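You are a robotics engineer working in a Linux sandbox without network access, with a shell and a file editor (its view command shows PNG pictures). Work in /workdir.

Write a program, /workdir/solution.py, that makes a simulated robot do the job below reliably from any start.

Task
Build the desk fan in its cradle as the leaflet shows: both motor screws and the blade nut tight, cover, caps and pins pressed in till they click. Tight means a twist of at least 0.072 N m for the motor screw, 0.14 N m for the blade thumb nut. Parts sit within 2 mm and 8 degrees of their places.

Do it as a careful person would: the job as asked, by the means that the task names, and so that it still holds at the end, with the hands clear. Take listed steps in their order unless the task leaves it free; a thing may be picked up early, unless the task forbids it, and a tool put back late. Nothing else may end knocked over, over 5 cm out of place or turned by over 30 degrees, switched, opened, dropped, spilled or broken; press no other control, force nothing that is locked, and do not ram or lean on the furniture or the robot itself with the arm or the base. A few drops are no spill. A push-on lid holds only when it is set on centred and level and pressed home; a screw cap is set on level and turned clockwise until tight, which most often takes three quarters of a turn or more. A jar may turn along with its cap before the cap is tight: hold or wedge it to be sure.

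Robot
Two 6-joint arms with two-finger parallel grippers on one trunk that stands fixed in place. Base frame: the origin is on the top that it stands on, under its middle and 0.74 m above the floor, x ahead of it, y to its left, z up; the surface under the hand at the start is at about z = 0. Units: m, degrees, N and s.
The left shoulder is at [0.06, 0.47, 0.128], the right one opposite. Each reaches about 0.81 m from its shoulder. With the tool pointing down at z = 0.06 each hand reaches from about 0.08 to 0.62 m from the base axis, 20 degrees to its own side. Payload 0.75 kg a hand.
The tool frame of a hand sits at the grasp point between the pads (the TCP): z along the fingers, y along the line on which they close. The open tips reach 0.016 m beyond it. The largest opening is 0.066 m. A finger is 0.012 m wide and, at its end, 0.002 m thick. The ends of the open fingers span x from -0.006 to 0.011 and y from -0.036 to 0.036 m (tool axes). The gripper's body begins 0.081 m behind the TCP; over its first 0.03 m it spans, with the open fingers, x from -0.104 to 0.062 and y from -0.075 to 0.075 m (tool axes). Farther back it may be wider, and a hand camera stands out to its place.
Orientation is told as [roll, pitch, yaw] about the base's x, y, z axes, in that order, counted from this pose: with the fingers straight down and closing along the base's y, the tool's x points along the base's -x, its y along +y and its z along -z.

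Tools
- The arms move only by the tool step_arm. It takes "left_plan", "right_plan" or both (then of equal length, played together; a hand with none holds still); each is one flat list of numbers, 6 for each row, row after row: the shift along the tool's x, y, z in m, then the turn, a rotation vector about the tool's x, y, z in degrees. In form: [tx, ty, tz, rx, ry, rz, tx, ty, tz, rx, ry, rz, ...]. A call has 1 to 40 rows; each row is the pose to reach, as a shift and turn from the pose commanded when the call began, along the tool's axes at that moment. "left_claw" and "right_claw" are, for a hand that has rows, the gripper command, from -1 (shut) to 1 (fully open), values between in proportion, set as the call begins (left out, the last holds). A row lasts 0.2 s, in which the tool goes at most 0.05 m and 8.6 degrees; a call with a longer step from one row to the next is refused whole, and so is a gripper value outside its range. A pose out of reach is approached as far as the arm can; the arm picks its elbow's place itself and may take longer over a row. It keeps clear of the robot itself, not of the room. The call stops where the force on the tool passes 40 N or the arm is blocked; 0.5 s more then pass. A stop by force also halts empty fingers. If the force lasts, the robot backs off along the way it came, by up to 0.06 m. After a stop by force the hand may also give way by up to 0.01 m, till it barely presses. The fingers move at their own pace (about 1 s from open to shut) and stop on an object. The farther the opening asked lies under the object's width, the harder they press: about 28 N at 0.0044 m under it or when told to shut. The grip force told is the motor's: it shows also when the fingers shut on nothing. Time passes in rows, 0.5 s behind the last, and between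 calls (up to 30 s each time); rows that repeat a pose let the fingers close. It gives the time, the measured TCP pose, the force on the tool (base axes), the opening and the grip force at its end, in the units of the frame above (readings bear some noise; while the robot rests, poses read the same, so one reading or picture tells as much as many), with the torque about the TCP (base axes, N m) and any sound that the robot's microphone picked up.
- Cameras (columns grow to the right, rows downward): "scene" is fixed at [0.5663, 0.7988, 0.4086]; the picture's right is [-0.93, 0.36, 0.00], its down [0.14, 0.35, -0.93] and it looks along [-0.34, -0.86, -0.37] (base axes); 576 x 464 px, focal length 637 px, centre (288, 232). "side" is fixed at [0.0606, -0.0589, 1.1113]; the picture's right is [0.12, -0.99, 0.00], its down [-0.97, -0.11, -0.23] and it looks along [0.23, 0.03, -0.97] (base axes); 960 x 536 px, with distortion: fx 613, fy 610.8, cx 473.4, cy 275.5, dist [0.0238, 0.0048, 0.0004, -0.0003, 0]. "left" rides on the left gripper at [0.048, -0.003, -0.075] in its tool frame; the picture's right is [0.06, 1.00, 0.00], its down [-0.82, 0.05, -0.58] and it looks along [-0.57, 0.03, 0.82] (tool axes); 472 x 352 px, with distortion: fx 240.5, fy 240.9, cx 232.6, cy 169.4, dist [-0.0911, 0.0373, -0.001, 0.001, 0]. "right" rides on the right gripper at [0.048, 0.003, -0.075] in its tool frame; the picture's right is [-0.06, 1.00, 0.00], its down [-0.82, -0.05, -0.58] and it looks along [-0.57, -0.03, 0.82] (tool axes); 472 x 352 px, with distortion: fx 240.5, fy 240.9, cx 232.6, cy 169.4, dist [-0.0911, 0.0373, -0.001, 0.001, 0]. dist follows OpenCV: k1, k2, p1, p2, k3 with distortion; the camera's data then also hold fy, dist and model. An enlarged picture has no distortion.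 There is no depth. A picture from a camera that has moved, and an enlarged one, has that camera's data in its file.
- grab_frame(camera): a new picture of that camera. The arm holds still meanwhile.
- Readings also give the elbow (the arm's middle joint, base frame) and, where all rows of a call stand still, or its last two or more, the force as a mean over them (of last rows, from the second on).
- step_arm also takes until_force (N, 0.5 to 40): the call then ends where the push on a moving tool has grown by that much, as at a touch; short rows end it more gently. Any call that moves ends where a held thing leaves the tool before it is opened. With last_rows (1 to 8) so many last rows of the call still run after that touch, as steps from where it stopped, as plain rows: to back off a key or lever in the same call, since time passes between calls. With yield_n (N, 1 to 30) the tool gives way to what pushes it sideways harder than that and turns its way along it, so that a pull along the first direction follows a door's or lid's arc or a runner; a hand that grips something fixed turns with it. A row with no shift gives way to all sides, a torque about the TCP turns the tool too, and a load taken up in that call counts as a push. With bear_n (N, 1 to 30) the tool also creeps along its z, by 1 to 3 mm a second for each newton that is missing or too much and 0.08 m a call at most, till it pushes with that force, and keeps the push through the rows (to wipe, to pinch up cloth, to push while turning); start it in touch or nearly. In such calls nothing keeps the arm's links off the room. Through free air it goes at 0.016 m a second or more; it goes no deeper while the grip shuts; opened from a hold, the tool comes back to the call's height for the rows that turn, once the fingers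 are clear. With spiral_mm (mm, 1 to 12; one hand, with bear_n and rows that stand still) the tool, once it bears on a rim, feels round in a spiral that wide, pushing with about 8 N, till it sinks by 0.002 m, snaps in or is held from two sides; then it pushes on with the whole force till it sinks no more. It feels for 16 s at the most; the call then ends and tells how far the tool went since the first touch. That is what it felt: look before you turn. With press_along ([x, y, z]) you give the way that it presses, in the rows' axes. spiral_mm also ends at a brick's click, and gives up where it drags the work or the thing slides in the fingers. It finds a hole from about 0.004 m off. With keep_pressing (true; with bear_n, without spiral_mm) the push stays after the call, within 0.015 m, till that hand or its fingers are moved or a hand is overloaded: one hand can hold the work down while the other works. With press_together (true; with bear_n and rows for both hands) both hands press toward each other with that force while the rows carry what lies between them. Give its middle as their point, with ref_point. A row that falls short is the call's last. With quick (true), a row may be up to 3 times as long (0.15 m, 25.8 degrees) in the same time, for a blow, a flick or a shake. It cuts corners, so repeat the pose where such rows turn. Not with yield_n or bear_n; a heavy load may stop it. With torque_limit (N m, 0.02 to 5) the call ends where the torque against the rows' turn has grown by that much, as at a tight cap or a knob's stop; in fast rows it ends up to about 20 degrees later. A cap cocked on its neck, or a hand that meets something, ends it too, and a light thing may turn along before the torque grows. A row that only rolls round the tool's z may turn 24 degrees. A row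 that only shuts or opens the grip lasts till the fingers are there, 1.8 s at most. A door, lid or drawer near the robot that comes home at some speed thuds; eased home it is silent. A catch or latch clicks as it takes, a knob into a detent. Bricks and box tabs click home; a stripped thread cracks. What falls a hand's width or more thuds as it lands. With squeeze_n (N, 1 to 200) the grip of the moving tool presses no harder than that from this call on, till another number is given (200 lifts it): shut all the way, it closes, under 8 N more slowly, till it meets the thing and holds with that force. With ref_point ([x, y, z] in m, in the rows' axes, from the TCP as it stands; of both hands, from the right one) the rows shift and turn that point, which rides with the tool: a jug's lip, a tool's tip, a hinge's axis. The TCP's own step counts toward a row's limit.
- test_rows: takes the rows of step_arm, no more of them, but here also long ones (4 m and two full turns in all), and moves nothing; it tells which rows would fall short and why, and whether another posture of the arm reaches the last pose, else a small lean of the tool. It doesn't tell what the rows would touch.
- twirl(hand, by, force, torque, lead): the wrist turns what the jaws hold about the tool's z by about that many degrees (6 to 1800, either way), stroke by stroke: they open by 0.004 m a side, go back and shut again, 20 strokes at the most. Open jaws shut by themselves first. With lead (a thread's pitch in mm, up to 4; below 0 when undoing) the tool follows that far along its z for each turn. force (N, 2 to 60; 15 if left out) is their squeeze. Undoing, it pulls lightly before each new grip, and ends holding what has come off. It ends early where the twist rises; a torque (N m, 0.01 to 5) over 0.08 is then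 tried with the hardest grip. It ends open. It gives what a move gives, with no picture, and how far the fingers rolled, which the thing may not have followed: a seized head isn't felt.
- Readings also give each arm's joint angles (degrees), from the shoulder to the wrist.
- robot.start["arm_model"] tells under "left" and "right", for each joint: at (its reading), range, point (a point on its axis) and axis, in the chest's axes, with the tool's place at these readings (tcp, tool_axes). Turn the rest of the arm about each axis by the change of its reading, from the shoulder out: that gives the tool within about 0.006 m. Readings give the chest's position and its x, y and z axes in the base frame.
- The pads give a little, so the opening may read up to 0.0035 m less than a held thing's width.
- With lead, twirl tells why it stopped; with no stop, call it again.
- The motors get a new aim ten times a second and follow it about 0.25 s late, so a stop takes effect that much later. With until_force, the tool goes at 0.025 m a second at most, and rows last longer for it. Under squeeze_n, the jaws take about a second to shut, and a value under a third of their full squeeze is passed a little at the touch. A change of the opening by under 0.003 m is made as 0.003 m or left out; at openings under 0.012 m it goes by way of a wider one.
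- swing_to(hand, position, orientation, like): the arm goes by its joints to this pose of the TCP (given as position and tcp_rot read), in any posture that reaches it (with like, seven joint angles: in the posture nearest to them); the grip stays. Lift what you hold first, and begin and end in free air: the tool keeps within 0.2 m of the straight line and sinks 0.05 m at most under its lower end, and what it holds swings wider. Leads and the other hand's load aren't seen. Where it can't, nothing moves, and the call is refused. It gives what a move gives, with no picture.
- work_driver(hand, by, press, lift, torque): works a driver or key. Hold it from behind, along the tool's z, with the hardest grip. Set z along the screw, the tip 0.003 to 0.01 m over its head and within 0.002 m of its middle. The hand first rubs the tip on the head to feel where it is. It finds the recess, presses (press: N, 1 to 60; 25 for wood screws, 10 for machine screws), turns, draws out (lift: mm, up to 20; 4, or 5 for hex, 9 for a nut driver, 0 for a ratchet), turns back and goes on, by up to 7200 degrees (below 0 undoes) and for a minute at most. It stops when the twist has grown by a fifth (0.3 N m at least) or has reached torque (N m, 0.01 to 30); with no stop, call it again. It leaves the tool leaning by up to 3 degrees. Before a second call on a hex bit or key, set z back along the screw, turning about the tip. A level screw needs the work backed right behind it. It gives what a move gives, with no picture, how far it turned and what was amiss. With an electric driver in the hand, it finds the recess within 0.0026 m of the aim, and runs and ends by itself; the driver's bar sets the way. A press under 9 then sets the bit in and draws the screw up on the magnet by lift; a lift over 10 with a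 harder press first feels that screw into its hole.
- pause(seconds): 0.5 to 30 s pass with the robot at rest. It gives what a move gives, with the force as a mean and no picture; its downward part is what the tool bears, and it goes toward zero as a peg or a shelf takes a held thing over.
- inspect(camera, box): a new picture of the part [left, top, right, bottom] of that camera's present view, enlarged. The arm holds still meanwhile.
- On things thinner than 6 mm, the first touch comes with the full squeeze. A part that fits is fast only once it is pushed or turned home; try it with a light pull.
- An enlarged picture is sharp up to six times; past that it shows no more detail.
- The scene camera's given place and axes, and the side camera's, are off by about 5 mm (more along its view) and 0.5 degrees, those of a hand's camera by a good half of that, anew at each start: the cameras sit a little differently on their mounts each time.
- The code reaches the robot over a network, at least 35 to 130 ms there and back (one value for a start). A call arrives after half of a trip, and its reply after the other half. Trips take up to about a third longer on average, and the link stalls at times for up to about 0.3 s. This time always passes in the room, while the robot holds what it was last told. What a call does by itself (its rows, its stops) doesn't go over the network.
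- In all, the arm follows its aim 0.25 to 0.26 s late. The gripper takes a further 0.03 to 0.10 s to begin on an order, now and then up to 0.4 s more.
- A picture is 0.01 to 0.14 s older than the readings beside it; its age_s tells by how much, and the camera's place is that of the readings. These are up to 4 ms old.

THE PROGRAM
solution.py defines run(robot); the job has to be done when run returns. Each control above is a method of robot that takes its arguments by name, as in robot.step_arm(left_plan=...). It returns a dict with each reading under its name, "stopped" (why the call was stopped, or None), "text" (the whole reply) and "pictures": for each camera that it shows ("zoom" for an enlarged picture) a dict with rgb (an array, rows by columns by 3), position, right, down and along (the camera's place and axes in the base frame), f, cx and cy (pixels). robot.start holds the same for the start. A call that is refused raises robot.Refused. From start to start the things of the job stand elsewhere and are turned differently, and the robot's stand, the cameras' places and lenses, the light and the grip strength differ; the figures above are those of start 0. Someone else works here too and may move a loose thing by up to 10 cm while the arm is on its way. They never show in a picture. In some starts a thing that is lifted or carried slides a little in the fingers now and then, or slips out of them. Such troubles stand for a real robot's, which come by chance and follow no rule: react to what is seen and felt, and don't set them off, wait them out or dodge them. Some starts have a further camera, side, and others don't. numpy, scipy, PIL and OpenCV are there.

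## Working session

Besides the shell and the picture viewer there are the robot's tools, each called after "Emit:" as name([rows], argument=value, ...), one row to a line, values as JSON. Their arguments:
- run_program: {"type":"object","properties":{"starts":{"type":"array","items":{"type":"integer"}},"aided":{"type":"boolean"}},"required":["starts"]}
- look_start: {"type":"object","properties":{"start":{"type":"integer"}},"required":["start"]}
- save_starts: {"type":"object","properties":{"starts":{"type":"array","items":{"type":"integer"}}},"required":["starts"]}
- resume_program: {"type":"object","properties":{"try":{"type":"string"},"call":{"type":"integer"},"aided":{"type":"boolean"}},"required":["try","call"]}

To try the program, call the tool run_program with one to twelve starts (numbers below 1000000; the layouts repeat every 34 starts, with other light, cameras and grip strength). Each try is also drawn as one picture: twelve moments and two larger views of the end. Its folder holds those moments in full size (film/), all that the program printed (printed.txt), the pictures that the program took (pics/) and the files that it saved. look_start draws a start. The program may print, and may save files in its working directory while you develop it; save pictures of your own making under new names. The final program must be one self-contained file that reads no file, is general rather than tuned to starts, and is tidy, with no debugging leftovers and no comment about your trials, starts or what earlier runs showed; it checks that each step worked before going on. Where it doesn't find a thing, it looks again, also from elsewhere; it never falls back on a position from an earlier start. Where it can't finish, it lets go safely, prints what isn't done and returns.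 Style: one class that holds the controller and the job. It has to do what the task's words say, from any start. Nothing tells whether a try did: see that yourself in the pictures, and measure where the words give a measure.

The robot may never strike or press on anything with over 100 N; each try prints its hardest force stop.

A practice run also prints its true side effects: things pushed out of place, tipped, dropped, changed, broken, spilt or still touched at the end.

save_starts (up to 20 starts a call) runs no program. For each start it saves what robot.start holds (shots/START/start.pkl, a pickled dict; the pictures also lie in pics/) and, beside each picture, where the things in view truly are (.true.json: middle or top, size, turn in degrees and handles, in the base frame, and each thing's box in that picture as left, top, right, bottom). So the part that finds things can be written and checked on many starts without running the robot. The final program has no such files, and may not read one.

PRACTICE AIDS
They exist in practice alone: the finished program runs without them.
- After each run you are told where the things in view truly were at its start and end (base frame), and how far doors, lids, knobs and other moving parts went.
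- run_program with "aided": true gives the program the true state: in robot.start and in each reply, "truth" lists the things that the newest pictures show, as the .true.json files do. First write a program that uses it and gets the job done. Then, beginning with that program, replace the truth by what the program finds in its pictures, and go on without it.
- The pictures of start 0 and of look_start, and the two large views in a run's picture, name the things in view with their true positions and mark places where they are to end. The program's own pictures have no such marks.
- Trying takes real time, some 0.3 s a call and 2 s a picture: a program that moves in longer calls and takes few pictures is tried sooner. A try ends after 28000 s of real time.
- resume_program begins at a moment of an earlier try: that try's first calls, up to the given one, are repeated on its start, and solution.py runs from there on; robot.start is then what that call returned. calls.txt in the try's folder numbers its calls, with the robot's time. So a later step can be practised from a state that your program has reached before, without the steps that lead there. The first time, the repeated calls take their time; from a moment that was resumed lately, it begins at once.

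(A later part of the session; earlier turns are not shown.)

```bash
cd /workdir; cat src/44_detect.py src/50_things.py
```

```text
    # ------------------------------------------------------------- detecting

    @staticmethod
    def grain_of(image):
        """For each pixel how surely a sharp edge runs there, times the cosine and sine of twice its angle."""
        across, down = (cv2.Sobel(image, cv2.CV_32F, *order) / 4 for order in ((1, 0), (0, 1)))
        energy = (across ** 2 + down ** 2).mean(2) + 1e-6
        ridge = np.maximum(np.sqrt(energy) - cv2.GaussianBlur(np.sqrt(energy), (0, 0), 1.5), 0) ** 2
        sure = ridge / (ridge + 0.8 * np.median(energy) + 0.1 + 0.01 * energy) / energy
        return np.dstack([(across ** 2 - down ** 2).mean(2) * sure, 2 * (across * down).mean(2) * sure])

    def chart(self, pictures, z, cell):
        """The pictures' edges as seen from straight above on a level, each place from its best picture."""
        origin = np.array([AREA[0][0], AREA[1][0], z]) * MM
        size = (np.ptp(AREA, axis=1) / cell).astype(int)
        chart, best = np.zeros((*size[::-1], 2), np.float32), np.zeros(size[::-1], np.float32)
        for picture in pictures:
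            height, width = picture.image.shape[:2]
            pixels = np.dstack(np.meshgrid(np.linspace(0, width, 48), np.linspace(0, height, 36))).reshape(-1, 2)
            camera = inverse(picture.view)
            rays = np.c_[(pixels - picture.centre) / picture.f, np.ones(len(pixels))] @ camera[:3, :3].T
            points = camera[:3, 3] + rays * ((origin[2] - camera[2, 3]) / np.minimum(rays[:, 2], -0.3))[:, None]
            free = np.pad(~self.behind_fingers(picture, points).reshape(36, 48)[1:-1, 1:-1], 1).astype(np.uint8)
            inward = np.clip(cv2.distanceTransform(free, cv2.DIST_L2, 3) - 1, 0, 9)
            worth = (inward * unit(rays)[:, 2].reshape(36, 48) ** 4).astype(np.float32)
            cells = (points - origin)[:, :2] / (cell * MM)
            low, high = np.clip([cells.min(0), cells.max(0)], 0, size).astype(int)
            if (high - low).min() > 20:
                warp = cv2.findHomography(cells[free.ravel() > 0] - low, pixels[free.ravel() > 0])[0]
                fine = max(int(round(cell * MM * picture.f / camera[2, 3] * 0.7)), 1)
                finer = np.array([[1, 0, (1 - fine) / 2], [0, 1, (1 - fine) / 2], [0, 0, fine]])
                level = cv2.warpPerspective(picture.image, warp @ finer, (high - low) * fine, flags=cv2.INTER_LINEAR | cv2.WARP_INVERSE_MAP,
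                                            borderMode=cv2.BORDER_REPLICATE)
                edges = cv2.resize(self.grain_of(level), high - low, interpolation=cv2.INTER_AREA) * fine
                worth = cv2.warpPerspective(cv2.resize(worth, (width, height)), warp, high - low, flags=cv2.INTER_LINEAR | cv2.WARP_INVERSE_MAP)
                box = np.s_[low[1]:high[1], low[0]:high[0]]
                better = worth > best[box]
                chart[box][better], best[box][better] = edges[better], worth[better]
        return chart, origin

    def spot(self, part, rest, pictures, count):
        """The poses on the open bench at which the part's edges match the pictures best.

        rest: its pose at the bench's origin.
        """
        fold = 1 if 30 < tilt(rest) < 150 else part.fold
        above = SimpleNamespace(view=inverse(shift(z=2) @ DOWN), f=2000, centre=np.array([500, 500]), hands=[],
                                image=np.empty((1000, 1000, 0)))
        points, tangents, _ = self.edges(part.model, rest, above)
        points, tangents = apply(rest, points) / MM, tangents @ rest[:3, :3].T
        near = np.abs(points[:, 2] - part.level) < 6.5
        points, angles = points[near, :2], np.arctan2(tangents[near, 1], tangents[near, 0])
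        reach = norm(points).max()
        cell = 0.8 if reach < 22 else 1.5
        chart, origin = self.chart(pictures, part.level, cell)
        half = int(reach / cell) + 2
        yaws = np.linspace(0, 360 / fold, int(2 * np.pi * reach / fold / (2.4 * cell)), endpoint=False) if fold else [0]
        best, turns = np.full(chart.shape[:2], -np.inf, np.float32), np.zeros(chart.shape[:2])
        chart = cv2.copyMakeBorder(cv2.GaussianBlur(chart, (0, 0), 1.0), half, half, half, half, cv2.BORDER_CONSTANT)
        for yaw in yaws:
            at = np.round(points @ turn(z=yaw)[:2, :2].T / cell).astype(int) + half
            twice = 2 * (angles + yaw * DEG)
            template = np.zeros((2 * half + 1, 2 * half + 1, 2), np.float32)
            np.add.at(template, (at[:, 1], at[:, 0]), -np.c_[np.cos(twice), np.sin(twice)])
            score = cv2.matchTemplate(chart, template, cv2.TM_CCORR) / len(points)
            turns[score > best], best = yaw, np.maximum(best, score)
        rows, columns = np.nonzero((best >= cv2.dilate(best, np.ones((15, 15), np.uint8))) & (best > 0.01))
        spots = origin + np.c_[columns, rows, 0 * rows] * cell * MM
        free = self.gaps(spots * (1, 1, 0) + (0, 0, 12.5 * MM)) > 0
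        order = np.argsort(-best[rows, columns] * free)[:min(count, free.sum())]
        return [lying(*spots[i, :2], turns[rows[i], columns[i]]) @ rest for i in order]

    def views_of(self, point, pictures, least=8 * MM):
        """The pictures that show the point with that much room round it, the best first."""
        rooms = []
        for picture in pictures:
            pixel, depth = self.project(picture, point)
            room = np.r_[pixel, picture.image.shape[1::-1] - pixel].min() * depth / picture.f
            if room > least and depth > 0.05:
                rooms.append((room - 0.1 * self.behind_fingers(picture, point + RING).mean(), picture))
        return [picture for _, picture in sorted(rooms, key=lambda item: -item[0])]

    def detect(self, part, pictures, least=0.42):
        """The pose of the part on the bench that the pictures bear out best, or None."""
        best = (least, None)
        for rank, pose in enumerate(self.spot(part, shift(), pictures, 30)):
            views = self.views_of(apply(pose, part.model.middle), pictures, 0.02 - part.radius)[:4]
            for guess in [pose, pose @ turn(z=180)][:1 + (part.fold == 1)] if views else ():
                fits = []
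                for picture in views:
                    fits.append(self.fit(part.model, [picture], guess, self.slack(part, 8, 1, 0.3, 8), 4))
                    if fits[0].share < 0.3:
                        break
                merit = sum(fit.count for fit in fits) / (sum(fit.shown for fit in fits) + 12) - 0.08 * (rank > 0)
                if merit > best[0]:
                    best = (merit, max(fits, key=lambda fit: fit.count).pose)
        return best[1]

    def suspects(self, pictures):
        """The places where a pin may lie, the likeliest first."""
        found = []
        for (height, lean), count in zip(PIN_LIES[::3], (70, 25)):
            for pose in self.spot(PIN, lie(height, lean), pictures, count):
                middle, axis = apply(pose, PIN.model.middle), apply(pose, np.linspace((0, 0, 0.004), (0, 0, 0.028), 5))
                on_something = self.gaps(middle * (1, 1, 0)) < 4 * MM
                lies = [(height + 8 * (self.gaps(middle * (1, 1, 0)) < 0), lean)]
                for picture in self.views_of(middle, pictures)[:2]:
                    rays = inverse(picture.view)[:3, 3] - axis
                    rises = np.arange(0.0125, 0.2, 0.006)[:, None, None] - axis[:, 2:]
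                    if (self.gaps(axis + rays / rays[:, 2:] * rises).min(0) < MM).mean() < 0.5:
                        fits = self.pin_fits(picture, middle, 6, lies)
                        if fits and fits[0].count > 50:
                            found.append((fits[0].share - 0.22 * on_something, apply(fits[0].pose, PIN.model.middle)))
        return sorted(found, key=lambda item: -item[0])

    # ---------------------------------------------------------------- things

    def add_thing(self, part, pose):
        thing = SimpleNamespace(part=part, name=f"{part.name} {len(self.things)}", fitted=False, tight=False, failed=[])
        self.things.append(thing)
        self.note_thing(thing, pose)
        return thing

    def note_thing(self, thing, pose, anchor=True):
        """Records where a thing is (None: unknown) and the room that it takes.

        anchor: whether later looks are to keep to this height.
        """
        thing.pose, part = pose, thing.part
        if pose is None:
            self.blocks.pop(thing.name, None)
            return
        if anchor:
            thing.height = apply(pose, part.model.middle)[2]
        if tilt(pose) < 12:
            blocks = part.blocks + (0, 0, heading(pose), 0, 0, 0, pose[2, 3] / MM)
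            blocks[:, :2] = apply(pose, part.blocks[:, :3] * (MM, MM, 0))[:, :2] / MM
        else:
            thing.pose = pose if part.fold else belly_down(pose)
            balls = part.balls if part.fold else part.balls[part.balls[:, 3] > MM]
            (x, y, z), r = apply(pose, balls[:, :3]).T / MM, balls[:, 3] / MM
            blocks = np.c_[x, y, 0 * r, r, r, r, z + r]
        self.blocks[thing.name] = blocks

    def all_of(self, part):
        return [thing for thing in self.things if thing.part is part]

    def the(self, part):
        return self.all_of(part)[0]

    @staticmethod
    def middle(thing):
        return apply(thing.pose, thing.part.model.middle)

    def screens(self, arm, thing):
        """The other things that may hide some of the thing from the arm's camera."""
        screens = [(CRADLE, shift())] * (thing.part in (PIN, SCREW))
        for other in self.things:
            if arm.load is not None and other is arm.load.thing:
                if other is not thing:
                    screens.append((other.part.model, self.tool(arm) @ arm.load.pose))
            elif other is not thing and other.name in self.blocks:
                apart = norm(other.pose[:2, 3] - thing.pose[:2, 3])
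                if apart < other.part.radius + thing.part.radius + 0.03:
                    screens.append((WHIRL if other.part is ROTOR and other.fitted else other.part.model, other.pose))
        return screens

    def close_up(self, arm, part, pose, margin):
        return self.picture(arm, apply(pose, part.balls[:, :3]), margin + part.balls[:, 3].max() / MM)

    @staticmethod
    def slack(part, aside, up, lean, spin):
        return aside, aside, up, lean, lean, spin if part.fold else 0.01

    def locate(self, arm, thing, radius, askew=False):
        """Fits a thing in a new picture; it is sought that far (mm) from where it was.

        askew: whether it may also be higher or lower, or tilted.
        """
        part, screens, upright = thing.part, self.screens(arm, thing), tilt(thing.pose) < 30
        picture = self.close_up(arm, part, thing.pose, radius + 3)
        guesses = [thing.pose]
        if radius > 3:
            yaws = (0,) if upright and not part.fold else (-5, 0, 5)
            guesses += self.search(part.model, picture, thing.pose, radius, yaws, 1, 2, screens)
        free, reach, least = 8 if radius > 3 else 2, 2 + askew, 0.0
        if part is SCREW and upright:
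            leans = [shift(z=0.016) @ turn(x, y) @ shift(z=-0.016) for x, y in ((0, 0), (10, 0), (-10, 0), (0, 10), (0, -10))]
            guesses, reach, least = [guess @ lean for guess in guesses for lean in leans], 1.2, 0.6 if askew else 0.48
        slack = self.slack(part, free, *(3, 4) if askew else (1.5, 0.4), free) if upright else (1, 8, 8, 10, 2, 0.01)
        fits = [self.fit(part.model, [picture], guess, slack, reach, screens,
                         raised(guess, thing.height - apply(guess, part.model.middle)[2])) for guess in guesses]
        best = max(fits, key=lambda fit: fit.merit)
        if best.share > 0.55 and best.exact > least and best.count > (50 if thing.fitted else 25):
            self.note_thing(thing, best.pose, askew)
            return True
        return False

    def look_at(self, thing, askew=False):
        """Takes a camera to where the thing was; returns the arm that then sees it, or None."""
        middle = self.middle(thing)
        for arm in self.nearer(middle):
            if self.go_and_see(arm, middle, 0.14 + thing.part.radius, middle[2] + 0.05, scatter=10):
                return arm if self.locate(arm, thing, 12, askew) else None
        return None

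    def check_load(self, arm):
        """Fits the held thing in a new picture; tells whether it was seen."""
        load, part = arm.load, arm.load.part
        if not self.holds(arm):
            raise Trouble(f"the {part.name} isn't held")
        picture = self.close_up(arm, part, self.tool(arm) @ load.pose, 7)
        pivot, small = picture.tool @ shift(*FINGER_ENDS), part in (SCREW, PIN)
        slack = self.slack(part, 2, 1.5, 6 if small else 3, 3)
        near = list(itertools.product((0, 1, -1)[:3 if part is SCREW else 1], (0,), (0, 6, -6), (0, 6, -6)[:3 if small else 1], (0,)))
        far = [(*slid, 0, 0) for slid in itertools.product((0, 4, -4), (0, 4, -3), (0, 12, -12, 24, -24)) if any(slid)]
        far += itertools.product((0,), (0,), (0, 12, -12), (0,), (10, -10, 20, -20))
        fits = []
        for slides, least in ((near, 0.85 if small else 0.6), (far, 0.7 if small else 0.45)):
            for x, z, lean, roll, skew in slides:
                moved = pivot @ shift(x * MM, 0, z * MM) @ turn(roll, lean, skew) @ shift(*-FINGER_ENDS)
                fit = self.fit(part.model, [picture], moved @ load.pose, slack, 1.2 if part is SCREW else 2.5,
                               prior=picture.tool @ load.taken if slides is near else None)
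                fits.append((fit.merit * (1 if slides is near else 0.8), slides is far, fit))
            _, slid, best = max(fits, key=lambda item: item[0])
            if best.share > least and best.count > 20:
                load.pose = inverse(picture.tool) @ best.pose
                if slid or norm(step_of(inverse(load.taken) @ load.pose) / UNITS / slack) > 2.5:
                    load.taken = load.pose
                return True
        return False

    @staticmethod
    def holds(arm):
        return arm.load.width - min(5 * MM, arm.load.width / 2) < arm.width < arm.load.width + 3.5 * MM

    # ------------------------------------------------------------- searching

    def pin_fits(self, picture, middle, radius, lies=PIN_LIES):
        """The best few fits of a pin that lies any way round near a point."""
        guesses, screens = [], [(CRADLE, shift())]
        for height, lean in lies:
            yaws = range(0, 360, 8) if lean < 180 else (0,)
            guesses += self.search(PIN.model, picture, shift(*middle[:2]) @ lie(height, lean), radius, yaws, 1, 2)
        fits = [self.fit(PIN.model, [picture], guess, PIN_SLACK, 2.5, screens) for guess in guesses]
        return sorted(fits, key=lambda fit: -fit.merit)[:3]

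    def pin_seen(self, pictures, middle, radius):
        """The pose of the pin that all the pictures show near a point, or None."""
        best, screens = (0.52, None), [(CRADLE, shift())]
        for rough in [fit for picture in pictures for fit in self.pin_fits(picture, middle, radius)]:
            fits = [rough] * len(pictures)
            for reach in (3, 1):
                fits = [self.fit(PIN.model, [picture], fit.pose, PIN_SLACK, reach, screens) for picture, fit in zip(pictures, fits)]
            apart = step_of(inverse(fits[0].pose) @ fits[-1].pose)[3:5]
            share = sum(fit.exact * fit.shown for fit in fits) / (max(sum(fit.shown for fit in fits), 130) + 10)
            share -= max(norm(apart) / DEG - 8, 0) / 100
            if share > best[0]:
                best = (share, [(picture, fit) for picture, fit in zip(pictures, fits) if fit.count > 30])
        if not best[1]:
            return None
        middles = np.array([apply(fit.pose, PIN.model.middle) for _, fit in best[1]])
        rays = unit(middles - [inverse(picture.view)[:3, 3] for picture, _ in best[1]])
        weights = np.eye(3) - 0.9 * rays[:, :, None] * rays[:, None]
        middle = np.linalg.solve(weights.sum(0), np.einsum("nij,nj->i", weights, middles))
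        x, y, z = unit(sum(fit.pose[:3, 2] for _, fit in best[1]))
        height, lean = middle[2] / MM, np.degrees(np.arccos(z))
        height, lean = next((flat for flat in PIN_LIES if abs(flat[0] - height) < 2.6 and abs(flat[1] - lean) < 4
                             and (flat[0] != 13 or self.gaps(middle * (1, 1, 0), blocks=self.blocks["plate"]) < 0)
                             and flat[0] != 8), (height - 0.7, lean))
        return lying(*middle[:2], np.degrees(np.arctan2(y, x))) @ lie(height, lean)

    def examine(self, middle, radius=10):
        """Finds out from two sides how a pin lies near a point; None if there is none."""
        for arm in self.nearer(middle):
            pictures = [self.picture(arm, [middle], radius + 19) for slant in ((12, 22), (12, -22))
                        if self.go_and_see(arm, middle, 0.15, 0.06, slant, 7)]
            if pictures:
                return self.pin_seen(pictures, middle, radius)
        return None

    def find_pins(self, pictures):
        """Gives a place to the pins that have none, as far as the pictures lead to them."""
        tried = []
        for merit, middle in self.suspects(pictures):
            lost = [pin for pin in self.all_of(PIN) if pin.pose is None]
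            known = [self.middle(pin) for pin in self.all_of(PIN) if pin.pose is not None]
            if not lost or merit < 0.42 or len(tried) == 10:
                break
            if all(norm(middle[:2] - other[:2]) > 0.012 for other in known + tried):
                tried.append(middle)
                pose = self.examine(middle)
                if pose is not None and all(norm(apply(pose, PIN.model.middle) - other) > 0.006 for other in known):
                    self.note_thing(lost[0], pose)

    def find(self, thing):
        """Looks for a thing where it was last, then round about, then all over the bench."""
        rounds = [SPOTS, [(x + 0.06, y - 0.07) for x, y in SPOTS]]
        if thing.pose is not None:
            x, y, _ = middle = self.middle(thing)
            if thing.part is PIN and (tilt(thing.pose) > 30 or not self.look_at(thing, True)):
                self.note_thing(thing, None)
                self.note_thing(thing, self.examine(middle * (1, 1, 0) + (0, 0, 0.006)))
            elif thing.part is not PIN and not self.look_at(thing, True):
                self.note_thing(thing, None)
            rounds = [[(x, y)], [(x + 0.08 * a, y + 0.08 * b) for a, b in CORNERS]] + rounds
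        for spots in rounds:
            if thing.pose is None and thing.part is PIN:
                others = [pin for pin in self.all_of(PIN) if pin.pose is None and pin is not thing]
                self.find_pins(self.sweep(spots))
                found = next((pin for pin in others if pin.pose is not None), None)
                if thing.pose is None and found:
                    self.note_thing(thing, found.pose)
                    self.note_thing(found, None)
            elif thing.pose is None:
                self.note_thing(thing, self.detect(thing.part, self.sweep(spots), 0.42 if len(spots) > 4 else 0.55))
                if thing.pose is not None and not self.look_at(thing):
                    self.note_thing(thing, None)
        if thing.pose is None:
            raise Trouble(f"the {thing.part.name} wasn't found")
```

```bash
cd /workdir; cat src/54_plan.py src/55_handle.py
```

```text
    # -------------------------------------------------------------- planning

    @staticmethod
    def grasps(thing, rough):
        """The ways to hold a thing, as tool poses in its frame; rough ones only serve to move it about the bench."""
        part, ways = thing.part, []
        spare = min(part.spare, 7 * MM) if rough else part.spare

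        def add(ends, cost=0.0, width=part.width, spare=spare):
            ways.append(SimpleNamespace(pose=ends @ DOWN @ shift(*-FINGER_ENDS), width=width, opening=width + spare,
                                        cost=cost, rough=rough))

        if part is DRIVER:
            add(shift(*part.hold) @ turn(y=-14) @ shift(z=-0.014))
        elif part is ROTOR:
            for gap, closing, lean in itertools.product(range(106, 466, 72), ACROSS, (0, 15, -15, 30, -30)[:5 if rough else 1]):
                add(turn(z=gap) @ shift(5 * MM, 0, part.hold[2]) @ turn(z=closing) @ turn(y=lean))
        elif part is NUT and not rough:
            for closing in part.closings:
                add(shift(*part.hold) @ turn(z=closing) @ shift(-FINGER_ENDS[0]))
        elif part is PIN:
            standing = not 20 < tilt(thing.pose) < 160
            holds = [(27, 12.9, 4.5, 0), (18, 5.4, 3.5, 2), (10, 5.4, 2.5, 4)][:3 if rough else 1]
            skews = range(0, 360, 30) if standing else (0, 22, -22)[:3 if rough else 1]
            leans = range(-50, 51, 10) if tilt(thing.pose) < 160 else (30, -30)
            for (along, width, depth, cost), lean, closing, skew in itertools.product(holds, leans, ACROSS, skews):
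                centre = shift(z=along * MM) @ turn(y=tilt(thing.pose)) @ turn(z=skew)
                ends = centre @ turn(y=lean) @ shift(-lean / 20 * MM, 0, -depth * MM) @ turn(z=closing)
                askew = bool(skew) and not standing
                add(ends, cost + 2 * askew, (width + 1.5 * askew) * MM, spare + askew * MM)
        else:
            offsets = {COVER.name: (0, 20, -20, 40, -40, 56, -56), BATTERY.name: (0, 13, -13, 25, -25)}.get(part.name, (0,))
            offsets = offsets if rough else offsets[:3 if part is COVER else 1]
            steepest = 60 if rough and part not in (HOUSING, GUARD) else 40
            for closing, lean, offset in itertools.product(part.closings, range(-steepest, steepest + 1, 10), offsets):
                ends = shift(*part.hold) @ turn(z=closing) @ shift(offset * MM, 0, 3 * MM * abs(np.sin(lean * DEG)))
                add(ends @ turn(y=lean), abs(offset) / 8)
        return ways

    def ease(self, arm, poses, width, touching, brush=0.5):
        """How awkward it is for the arm to take the tool poses; infinite where it can't.

        brush: how deep (mm) the fingers may brush what stands beside them.
        """
        postures = []
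        for pose in poses:
            postures.append(posture(arm.base, pose))
            if postures[-1] is None:
                return np.inf
        body, fingers = (gaps.min() / MM for gaps in self.clearance(arm, postures, width, None, touching, True))
        if body < 8 or fingers < -brush:
            return np.inf
        margins = np.minimum(postures - LOWEST, HIGHEST - postures).min(0) / DEG
        return (np.maximum(1 - margins / (10, 10, 22, 20, 22, 20), 0) ** 2).sum() * 6 \
            + max(1 - body / 30, 0) ** 2 * 3 + max(1 - fingers / 5, 0) ** 2 * 8 + ((180 - tilt(poses[0])) / 17) ** 2

    def picks(self, thing, rough=False, pose=None, ignore=()):
        """The feasible ways to take the thing up, the easiest first: (cost, arm, grasp)."""
        there = thing if pose is None else SimpleNamespace(part=thing.part, pose=pose)
        picks = []
        for arm, grasp in itertools.product(self.arms, self.grasps(there, rough)):
            tool = there.pose @ grasp.pose
            cost = grasp.cost + self.ease(arm, [tool, tool @ shift(z=-0.05), raised(tool, 0.025)], grasp.opening,
                                          [thing.name, *ignore], 1.5 if rough else 0.5)
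            cost += 12 * sum(norm((tool - failed)[:3, :3].ravel()) < 0.3 and norm((tool - failed)[:3, 3]) < 0.012
                             for failed in thing.failed)
            if cost < np.inf:
                picks.append((cost, arm, grasp))
        return sorted(picks, key=lambda pick: pick[0])

    def plan(self, thing, picks, seats, touching=()):
        """The best way to take the thing to one of the seats, or None."""
        best = None
        for cost, arm, grasp in picks[:80]:
            for seat in seats if best is None or cost < best.cost - 0.1 else ():
                poses = [seat @ grasp.pose, raised(seat @ grasp.pose, 0.045)]
                total = cost + self.ease(arm, poses, grasp.width + 6 * MM, [thing.name, *touching])
                if total < (best.cost if best else np.inf):
                    best = SimpleNamespace(cost=total, arm=arm, grasp=grasp, seat=seat)
        return best

    def free_spots(self, thing):
        """Places on the bare bench with room for the thing, those between the arms first."""
        grid = np.array([(x, y, 0) for x in np.arange(-0.2, 0.21, 0.015) for y in np.arange(-0.36, 0.37, 0.015)])
        room = self.gaps(grid, [thing.name]) - (0.02 if thing.part is PIN else thing.part.radius)
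        between = (self.left.base[:3, 3] + self.right.base[:3, 3]) / 2 * (1, 1, 0) + (0.14, 0, 0)
        spots = []
        for spot in grid[np.argsort(norm(grid - between) + 6 * np.maximum(0.035 - room, 0) + 9 * (room < 0.012))[:(room >= 0.012).sum()]]:
            if all(norm(spot - other) > 0.055 for other in spots):
                spots.append(spot)
        return spots[:16]

    def plan_aside(self, thing, picks, seats, touching):
        """The best way to put the thing on the bare bench, so that it can go from there to one of the seats."""
        part, rest, spare = thing.part, shift(), None
        if part is PIN:
            rest = turn(y=-115 if tilt(thing.pose) > 160 else -80) @ shift(*-part.model.middle)
            rest = raised(rest, -apply(rest, part.model.points)[:, 2].min())
        for spot in self.free_spots(thing):
            rests = [shift(*spot) @ turn(z=yaw) @ rest for yaw in range(0, 360, 30)]
            if part is PIN and seats and tilt(rest) < 90:
                spare = spare or self.plan(thing, picks, rests)
                rests = [rest for rest in rests if self.goes_on(thing, rest, seats, touching)]
            way = self.plan(thing, picks, rests)
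            if way and (part is PIN or not seats or self.goes_on(thing, way.seat, seats, touching)):
                return way
            spare = spare or way
        return spare

    def goes_on(self, thing, pose, seats, touching):
        """Whether the thing could be taken with ease from the pose to one of the seats."""
        way = self.plan(thing, self.picks(thing, pose=pose), seats, touching)
        return way is not None and way.cost < 17

    # -------------------------------------------------------------- handling

    def pick(self, arm, thing, grasp):
        """Takes the thing up, steered by the camera."""
        part = thing.part
        self.park(self.other(arm))
        self.set_claw(arm, grasp.opening)
        depth = max(self.blocks[thing.name][:, 6].max() * MM - apply(thing.pose @ grasp.pose, FINGER_ENDS)[2], 0)
        thing.failed.append(thing.pose @ grasp.pose)
        self.travel(arm, thing.pose @ grasp.pose @ shift(z=-depth - 0.035), rest=2)
        if not self.locate(arm, thing, 10):
            raise Trouble(f"the {part.name} isn't where it was")
        self.glide(arm, thing.pose @ grasp.pose @ shift(z=-0.018), rest=2)
        if not self.locate(arm, thing, 2) and not self.locate(arm, thing, 6):
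            raise Trouble(f"the {part.name} isn't where it was")
        goal = thing.pose @ grasp.pose
        self.settle(arm, goal @ shift(z=-0.011), 0.6 if part is ROTOR else 0.9, height=2)
        lag = arm.lag.copy()
        self.glide(arm, goal, 0.004, rest=2)
        if part is not ROTOR:
            self.settle(arm, goal, 0.9, height=0.7, tries=3)
        arm.lag = lag
        self.set_claw(arm, 0)
        pose = inverse(self.tool(arm)) @ thing.pose
        pose[1, 3] -= apply(pose @ grasp.pose, FINGER_ENDS)[1]
        arm.load = SimpleNamespace(thing=thing, part=part, pose=pose, taken=pose, width=grasp.width,
                                   home=self.tool(arm) @ pose, hold=inverse(pose))
        if grasp.rough and part is PIN and 3 * MM < arm.width < 15 * MM:
            arm.load.width = arm.width
        if not self.holds(arm):
            arm.load = None
            self.set_claw(arm, grasp.opening)
            raise Trouble(f"the fingers missed the {part.name}")
        del self.blocks[thing.name]
        self.glide(arm, raised(self.tool(arm), 0.078 if part is DRIVER else 0.022), 0.005, rest=1)
        if not self.check_load(arm) and not grasp.rough:
            raise Trouble(f"the {part.name} isn't seen in the fingers")
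        thing.failed.pop()

    def lower(self, arm, seat, entry):
        """Lowers the held thing onto the seat till it gets there or stops; returns how far (mm) it stays above."""
        load = arm.load
        push = self.pushing(arm, seat[:3, 3], 3)
        for stage in np.linspace(entry + 2, 0, int(entry / (20 if entry > 30 else 6)) + 2)[1:]:
            self.glide(arm, raised(seat, stage * MM) @ inverse(load.pose), 0.003, rest=2, push=push, learn=False)
            height = ((self.tool(arm) @ load.pose)[2, 3] - seat[2, 3]) / MM
            if height > stage + 2.5:
                break
        return height

    def insert(self, arm, guide, place, entry, proud):
        """Takes the held thing to its place in the guide's frame.

        entry: how far (mm) above its place it first meets something. proud: how far above it may stay.
        """
        load = arm.load

        def goal(height):
            return raised(guide.pose @ place, height * MM) @ inverse(load.pose)

        self.travel(arm, goal(entry + 22), rest=2)
        for attempt in range(13):
            for height in (entry + 8, entry + 2)[attempt > 0:]:
                self.check_load(arm)
                if guide.part is not None and load.part not in (COVER, GUARD, PIN):
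                    self.locate(arm, guide, 2)
                self.glide(arm, goal(height), 0.006, rest=2)
            nudge = shift(*apply(turn(z=137.5 * attempt), (0.65 * MM * np.sqrt(attempt), 0, 0)))
            self.settle(arm, nudge @ goal(entry + 2), 0.45, load.pose[:3, 3], 1.0)
            if self.lower(arm, nudge @ guide.pose @ place, entry) < proud:
                return
            self.relax(arm)
            self.glide(arm, goal(entry + 7), 0.004, rest=2, learn=False)
        raise Trouble(f"the {load.part.name} doesn't go in")

    def let_go(self, arm, back=0.03):
        load = arm.load
        self.relax(arm)
        self.note_thing(load.thing, self.tool(arm) @ load.pose)
        arm.load = None
        self.set_claw(arm, load.width + (4 if load.part is BATTERY else 24 if load.part is DRIVER else 7) * MM)
        self.glide(arm, self.tool(arm) @ shift(z=-back), 0.006, rest=2)

    def put_down(self, arm, seat, hold):
        """Sets the held thing down where it came from, or on the bare bench.

        hold: the tool's pose in the thing's frame as it was taken. If the thing has turned in the
        fingers since, and has no way up or can't be levelled, the hand keeps to that.
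        """
        load, thing = arm.load, arm.load.thing
        if thing.part in (DRIVER, SCREW) and seat[2, 3] > 3 * MM:
            self.insert(arm, BENCH_TOP, seat, 68 if thing.part is DRIVER else 10, 6)
        else:
            self.travel(arm, raised(seat @ hold, 0.03), rest=2)
            self.check_load(arm)
            if tilt(seat) > 30 or posture(arm.base, seat @ inverse(load.pose)) is None:
                lowest = [(apply(pose, load.part.balls[:, :3])[:, 2] - load.part.balls[:, 3]).min()
                          for pose in (seat, seat @ hold @ load.pose)]
                seat = raised(seat @ hold @ load.pose, lowest[0] - lowest[1])
            self.glide(arm, raised(seat, 6 * MM) @ inverse(load.pose), 0.006, rest=2)
            self.lower(arm, seat, 3)
        self.let_go(arm, 0.09 if thing.part is DRIVER else 0.03)
        self.note_thing(thing, seat)

    def set_aside(self, thing, seats=(), touching=(), neighbours=True):
        """Moves a thing to the open bench, first making room for the fingers if there is none."""
        picks = self.picks(thing, True)
        if not picks and neighbours:
            loose = [other for other in self.things if other is not thing and other.name in self.blocks
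                     and not other.fitted and other.part not in (DRIVER, SCREW)]
            for other in sorted(loose, key=lambda other: self.gaps(self.middle(thing), blocks=self.blocks[other.name]))[:3]:
                if self.picks(thing, True, ignore=[other.name]) and self.picks(other, True):
                    return self.persist(other, self.set_aside, other, neighbours=False)
        way = self.plan_aside(thing, picks, seats, touching) if picks else None
        if way is None:
            return self.shove(thing)
        self.pick(way.arm, thing, way.grasp)
        self.put_down(way.arm, way.seat, way.grasp.pose)
        if thing.part is PIN:
            self.find(thing)

    def shove(self, thing):
        raise Trouble(f"the fingers can't get at the {thing.part.name}")

    def fetch(self, thing, seats, touching):
        """Takes the thing up in a way that suits one of the seats, by way of the open bench if need be.

        A thing that will hide the housing is fetched only after a look at that from where the hand will be.
        """
        for relays in range(5):
            way = self.plan(thing, self.picks(thing), seats, touching)
            if way is not None and (way.cost < 24 or relays or thing.part in (SCREW, DRIVER)):
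                if thing.part in (COVER, GUARD):
                    self.park(self.other(way.arm))
                    self.set_claw(way.arm, way.grasp.opening)
                    self.travel(way.arm, raised(way.seat @ way.grasp.pose, 0.04), rest=2)
                    self.locate(way.arm, self.the(HOUSING), 4)
                self.pick(way.arm, thing, way.grasp)
                way.grasp.pose = inverse(way.arm.load.pose)
                way = self.plan(thing, [(0, way.arm, way.grasp)], seats, touching)
                if way is None:
                    raise Trouble(f"the {thing.part.name} has turned in the fingers")
                return way
            self.set_aside(thing, seats, touching)
        raise Trouble(f"no way to take the {thing.part.name} to its place")

    def thumb(self, arm, thing, top, since):
        """Presses on the top (mm) of a thing with shut fingers till it snaps in; tells whether it did."""
        spot, near = apply(thing.pose, (0, 0, top * MM)), [other.name for other in self.things if other.fitted] + [thing.name]
        ways = [(each, lying(*spot[:2], yaw, spot[2]) @ DOWN @ shift(*-FINGER_ENDS)) for each in self.arms for yaw in range(0, 360, 30)]
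        arm, goal = min(ways, key=lambda way: self.ease(way[0], [way[1], raised(way[1], 0.03)], 0, near) + 4 * (way[0] is not arm))
        self.park(self.other(arm))
        self.set_claw(arm, 0)
        self.travel(arm, raised(goal, 0.025), rest=2)
        self.settle(arm, raised(goal, 0.005), 0.8)
        for height in self.press(arm, goal, FINGER_ENDS, range(3, 29, 2)):
            if self.sounded("snap", since):
                break
        self.relax(arm)
        self.glide(arm, raised(self.tool(arm), 0.03), 0.006, rest=2)
        return self.sounded("snap", since)

    def sounded(self, sound, since):
        return any(sound in heard for heard in self.heard[since:])

    # -------------------------------------------------------------- recovery

    def recover(self):
        """Frees both hands and lifts them clear, after a step went wrong."""
        for arm in self.arms:
            if arm.load is not None and not self.holds(arm):
                thing, last = arm.load.thing, self.tool(arm) @ arm.load.pose
                self.note_thing(thing, raised(last, arm.load.home[2, 3] - last[2, 3]))
                arm.load = None
            if self.room(arm, self.angles(arm)) < 0.02:
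                self.relax(arm)
                if arm.load is None:
                    self.set_claw(arm, arm.width + 5 * MM)
                    self.glide(arm, self.tool(arm) @ shift(z=-0.03), 0.006, learn=False)
                with contextlib.suppress(Trouble):
                    self.glide(arm, raised(self.tool(arm), 0.03), 0.006, learn=False)
        for arm in self.arms:
            if arm.load is not None:
                self.park(self.other(arm))
                self.put_down(arm, arm.load.home, arm.load.hold)

    def persist(self, thing, step, *arguments, **options):
        """Does a step with a thing; if that goes wrong, looks for the thing afresh and tries again."""
        for attempt in range(6):
            try:
                if attempt:
                    self.recover()
                if thing is not None and (attempt or thing.pose is None):
                    self.find(thing)
                return step(*arguments, **options)
            except Trouble as trouble:
                print(f"{self.reply['clock']:.0f} s: {trouble}")
                if attempt == 5:
                    raise
```

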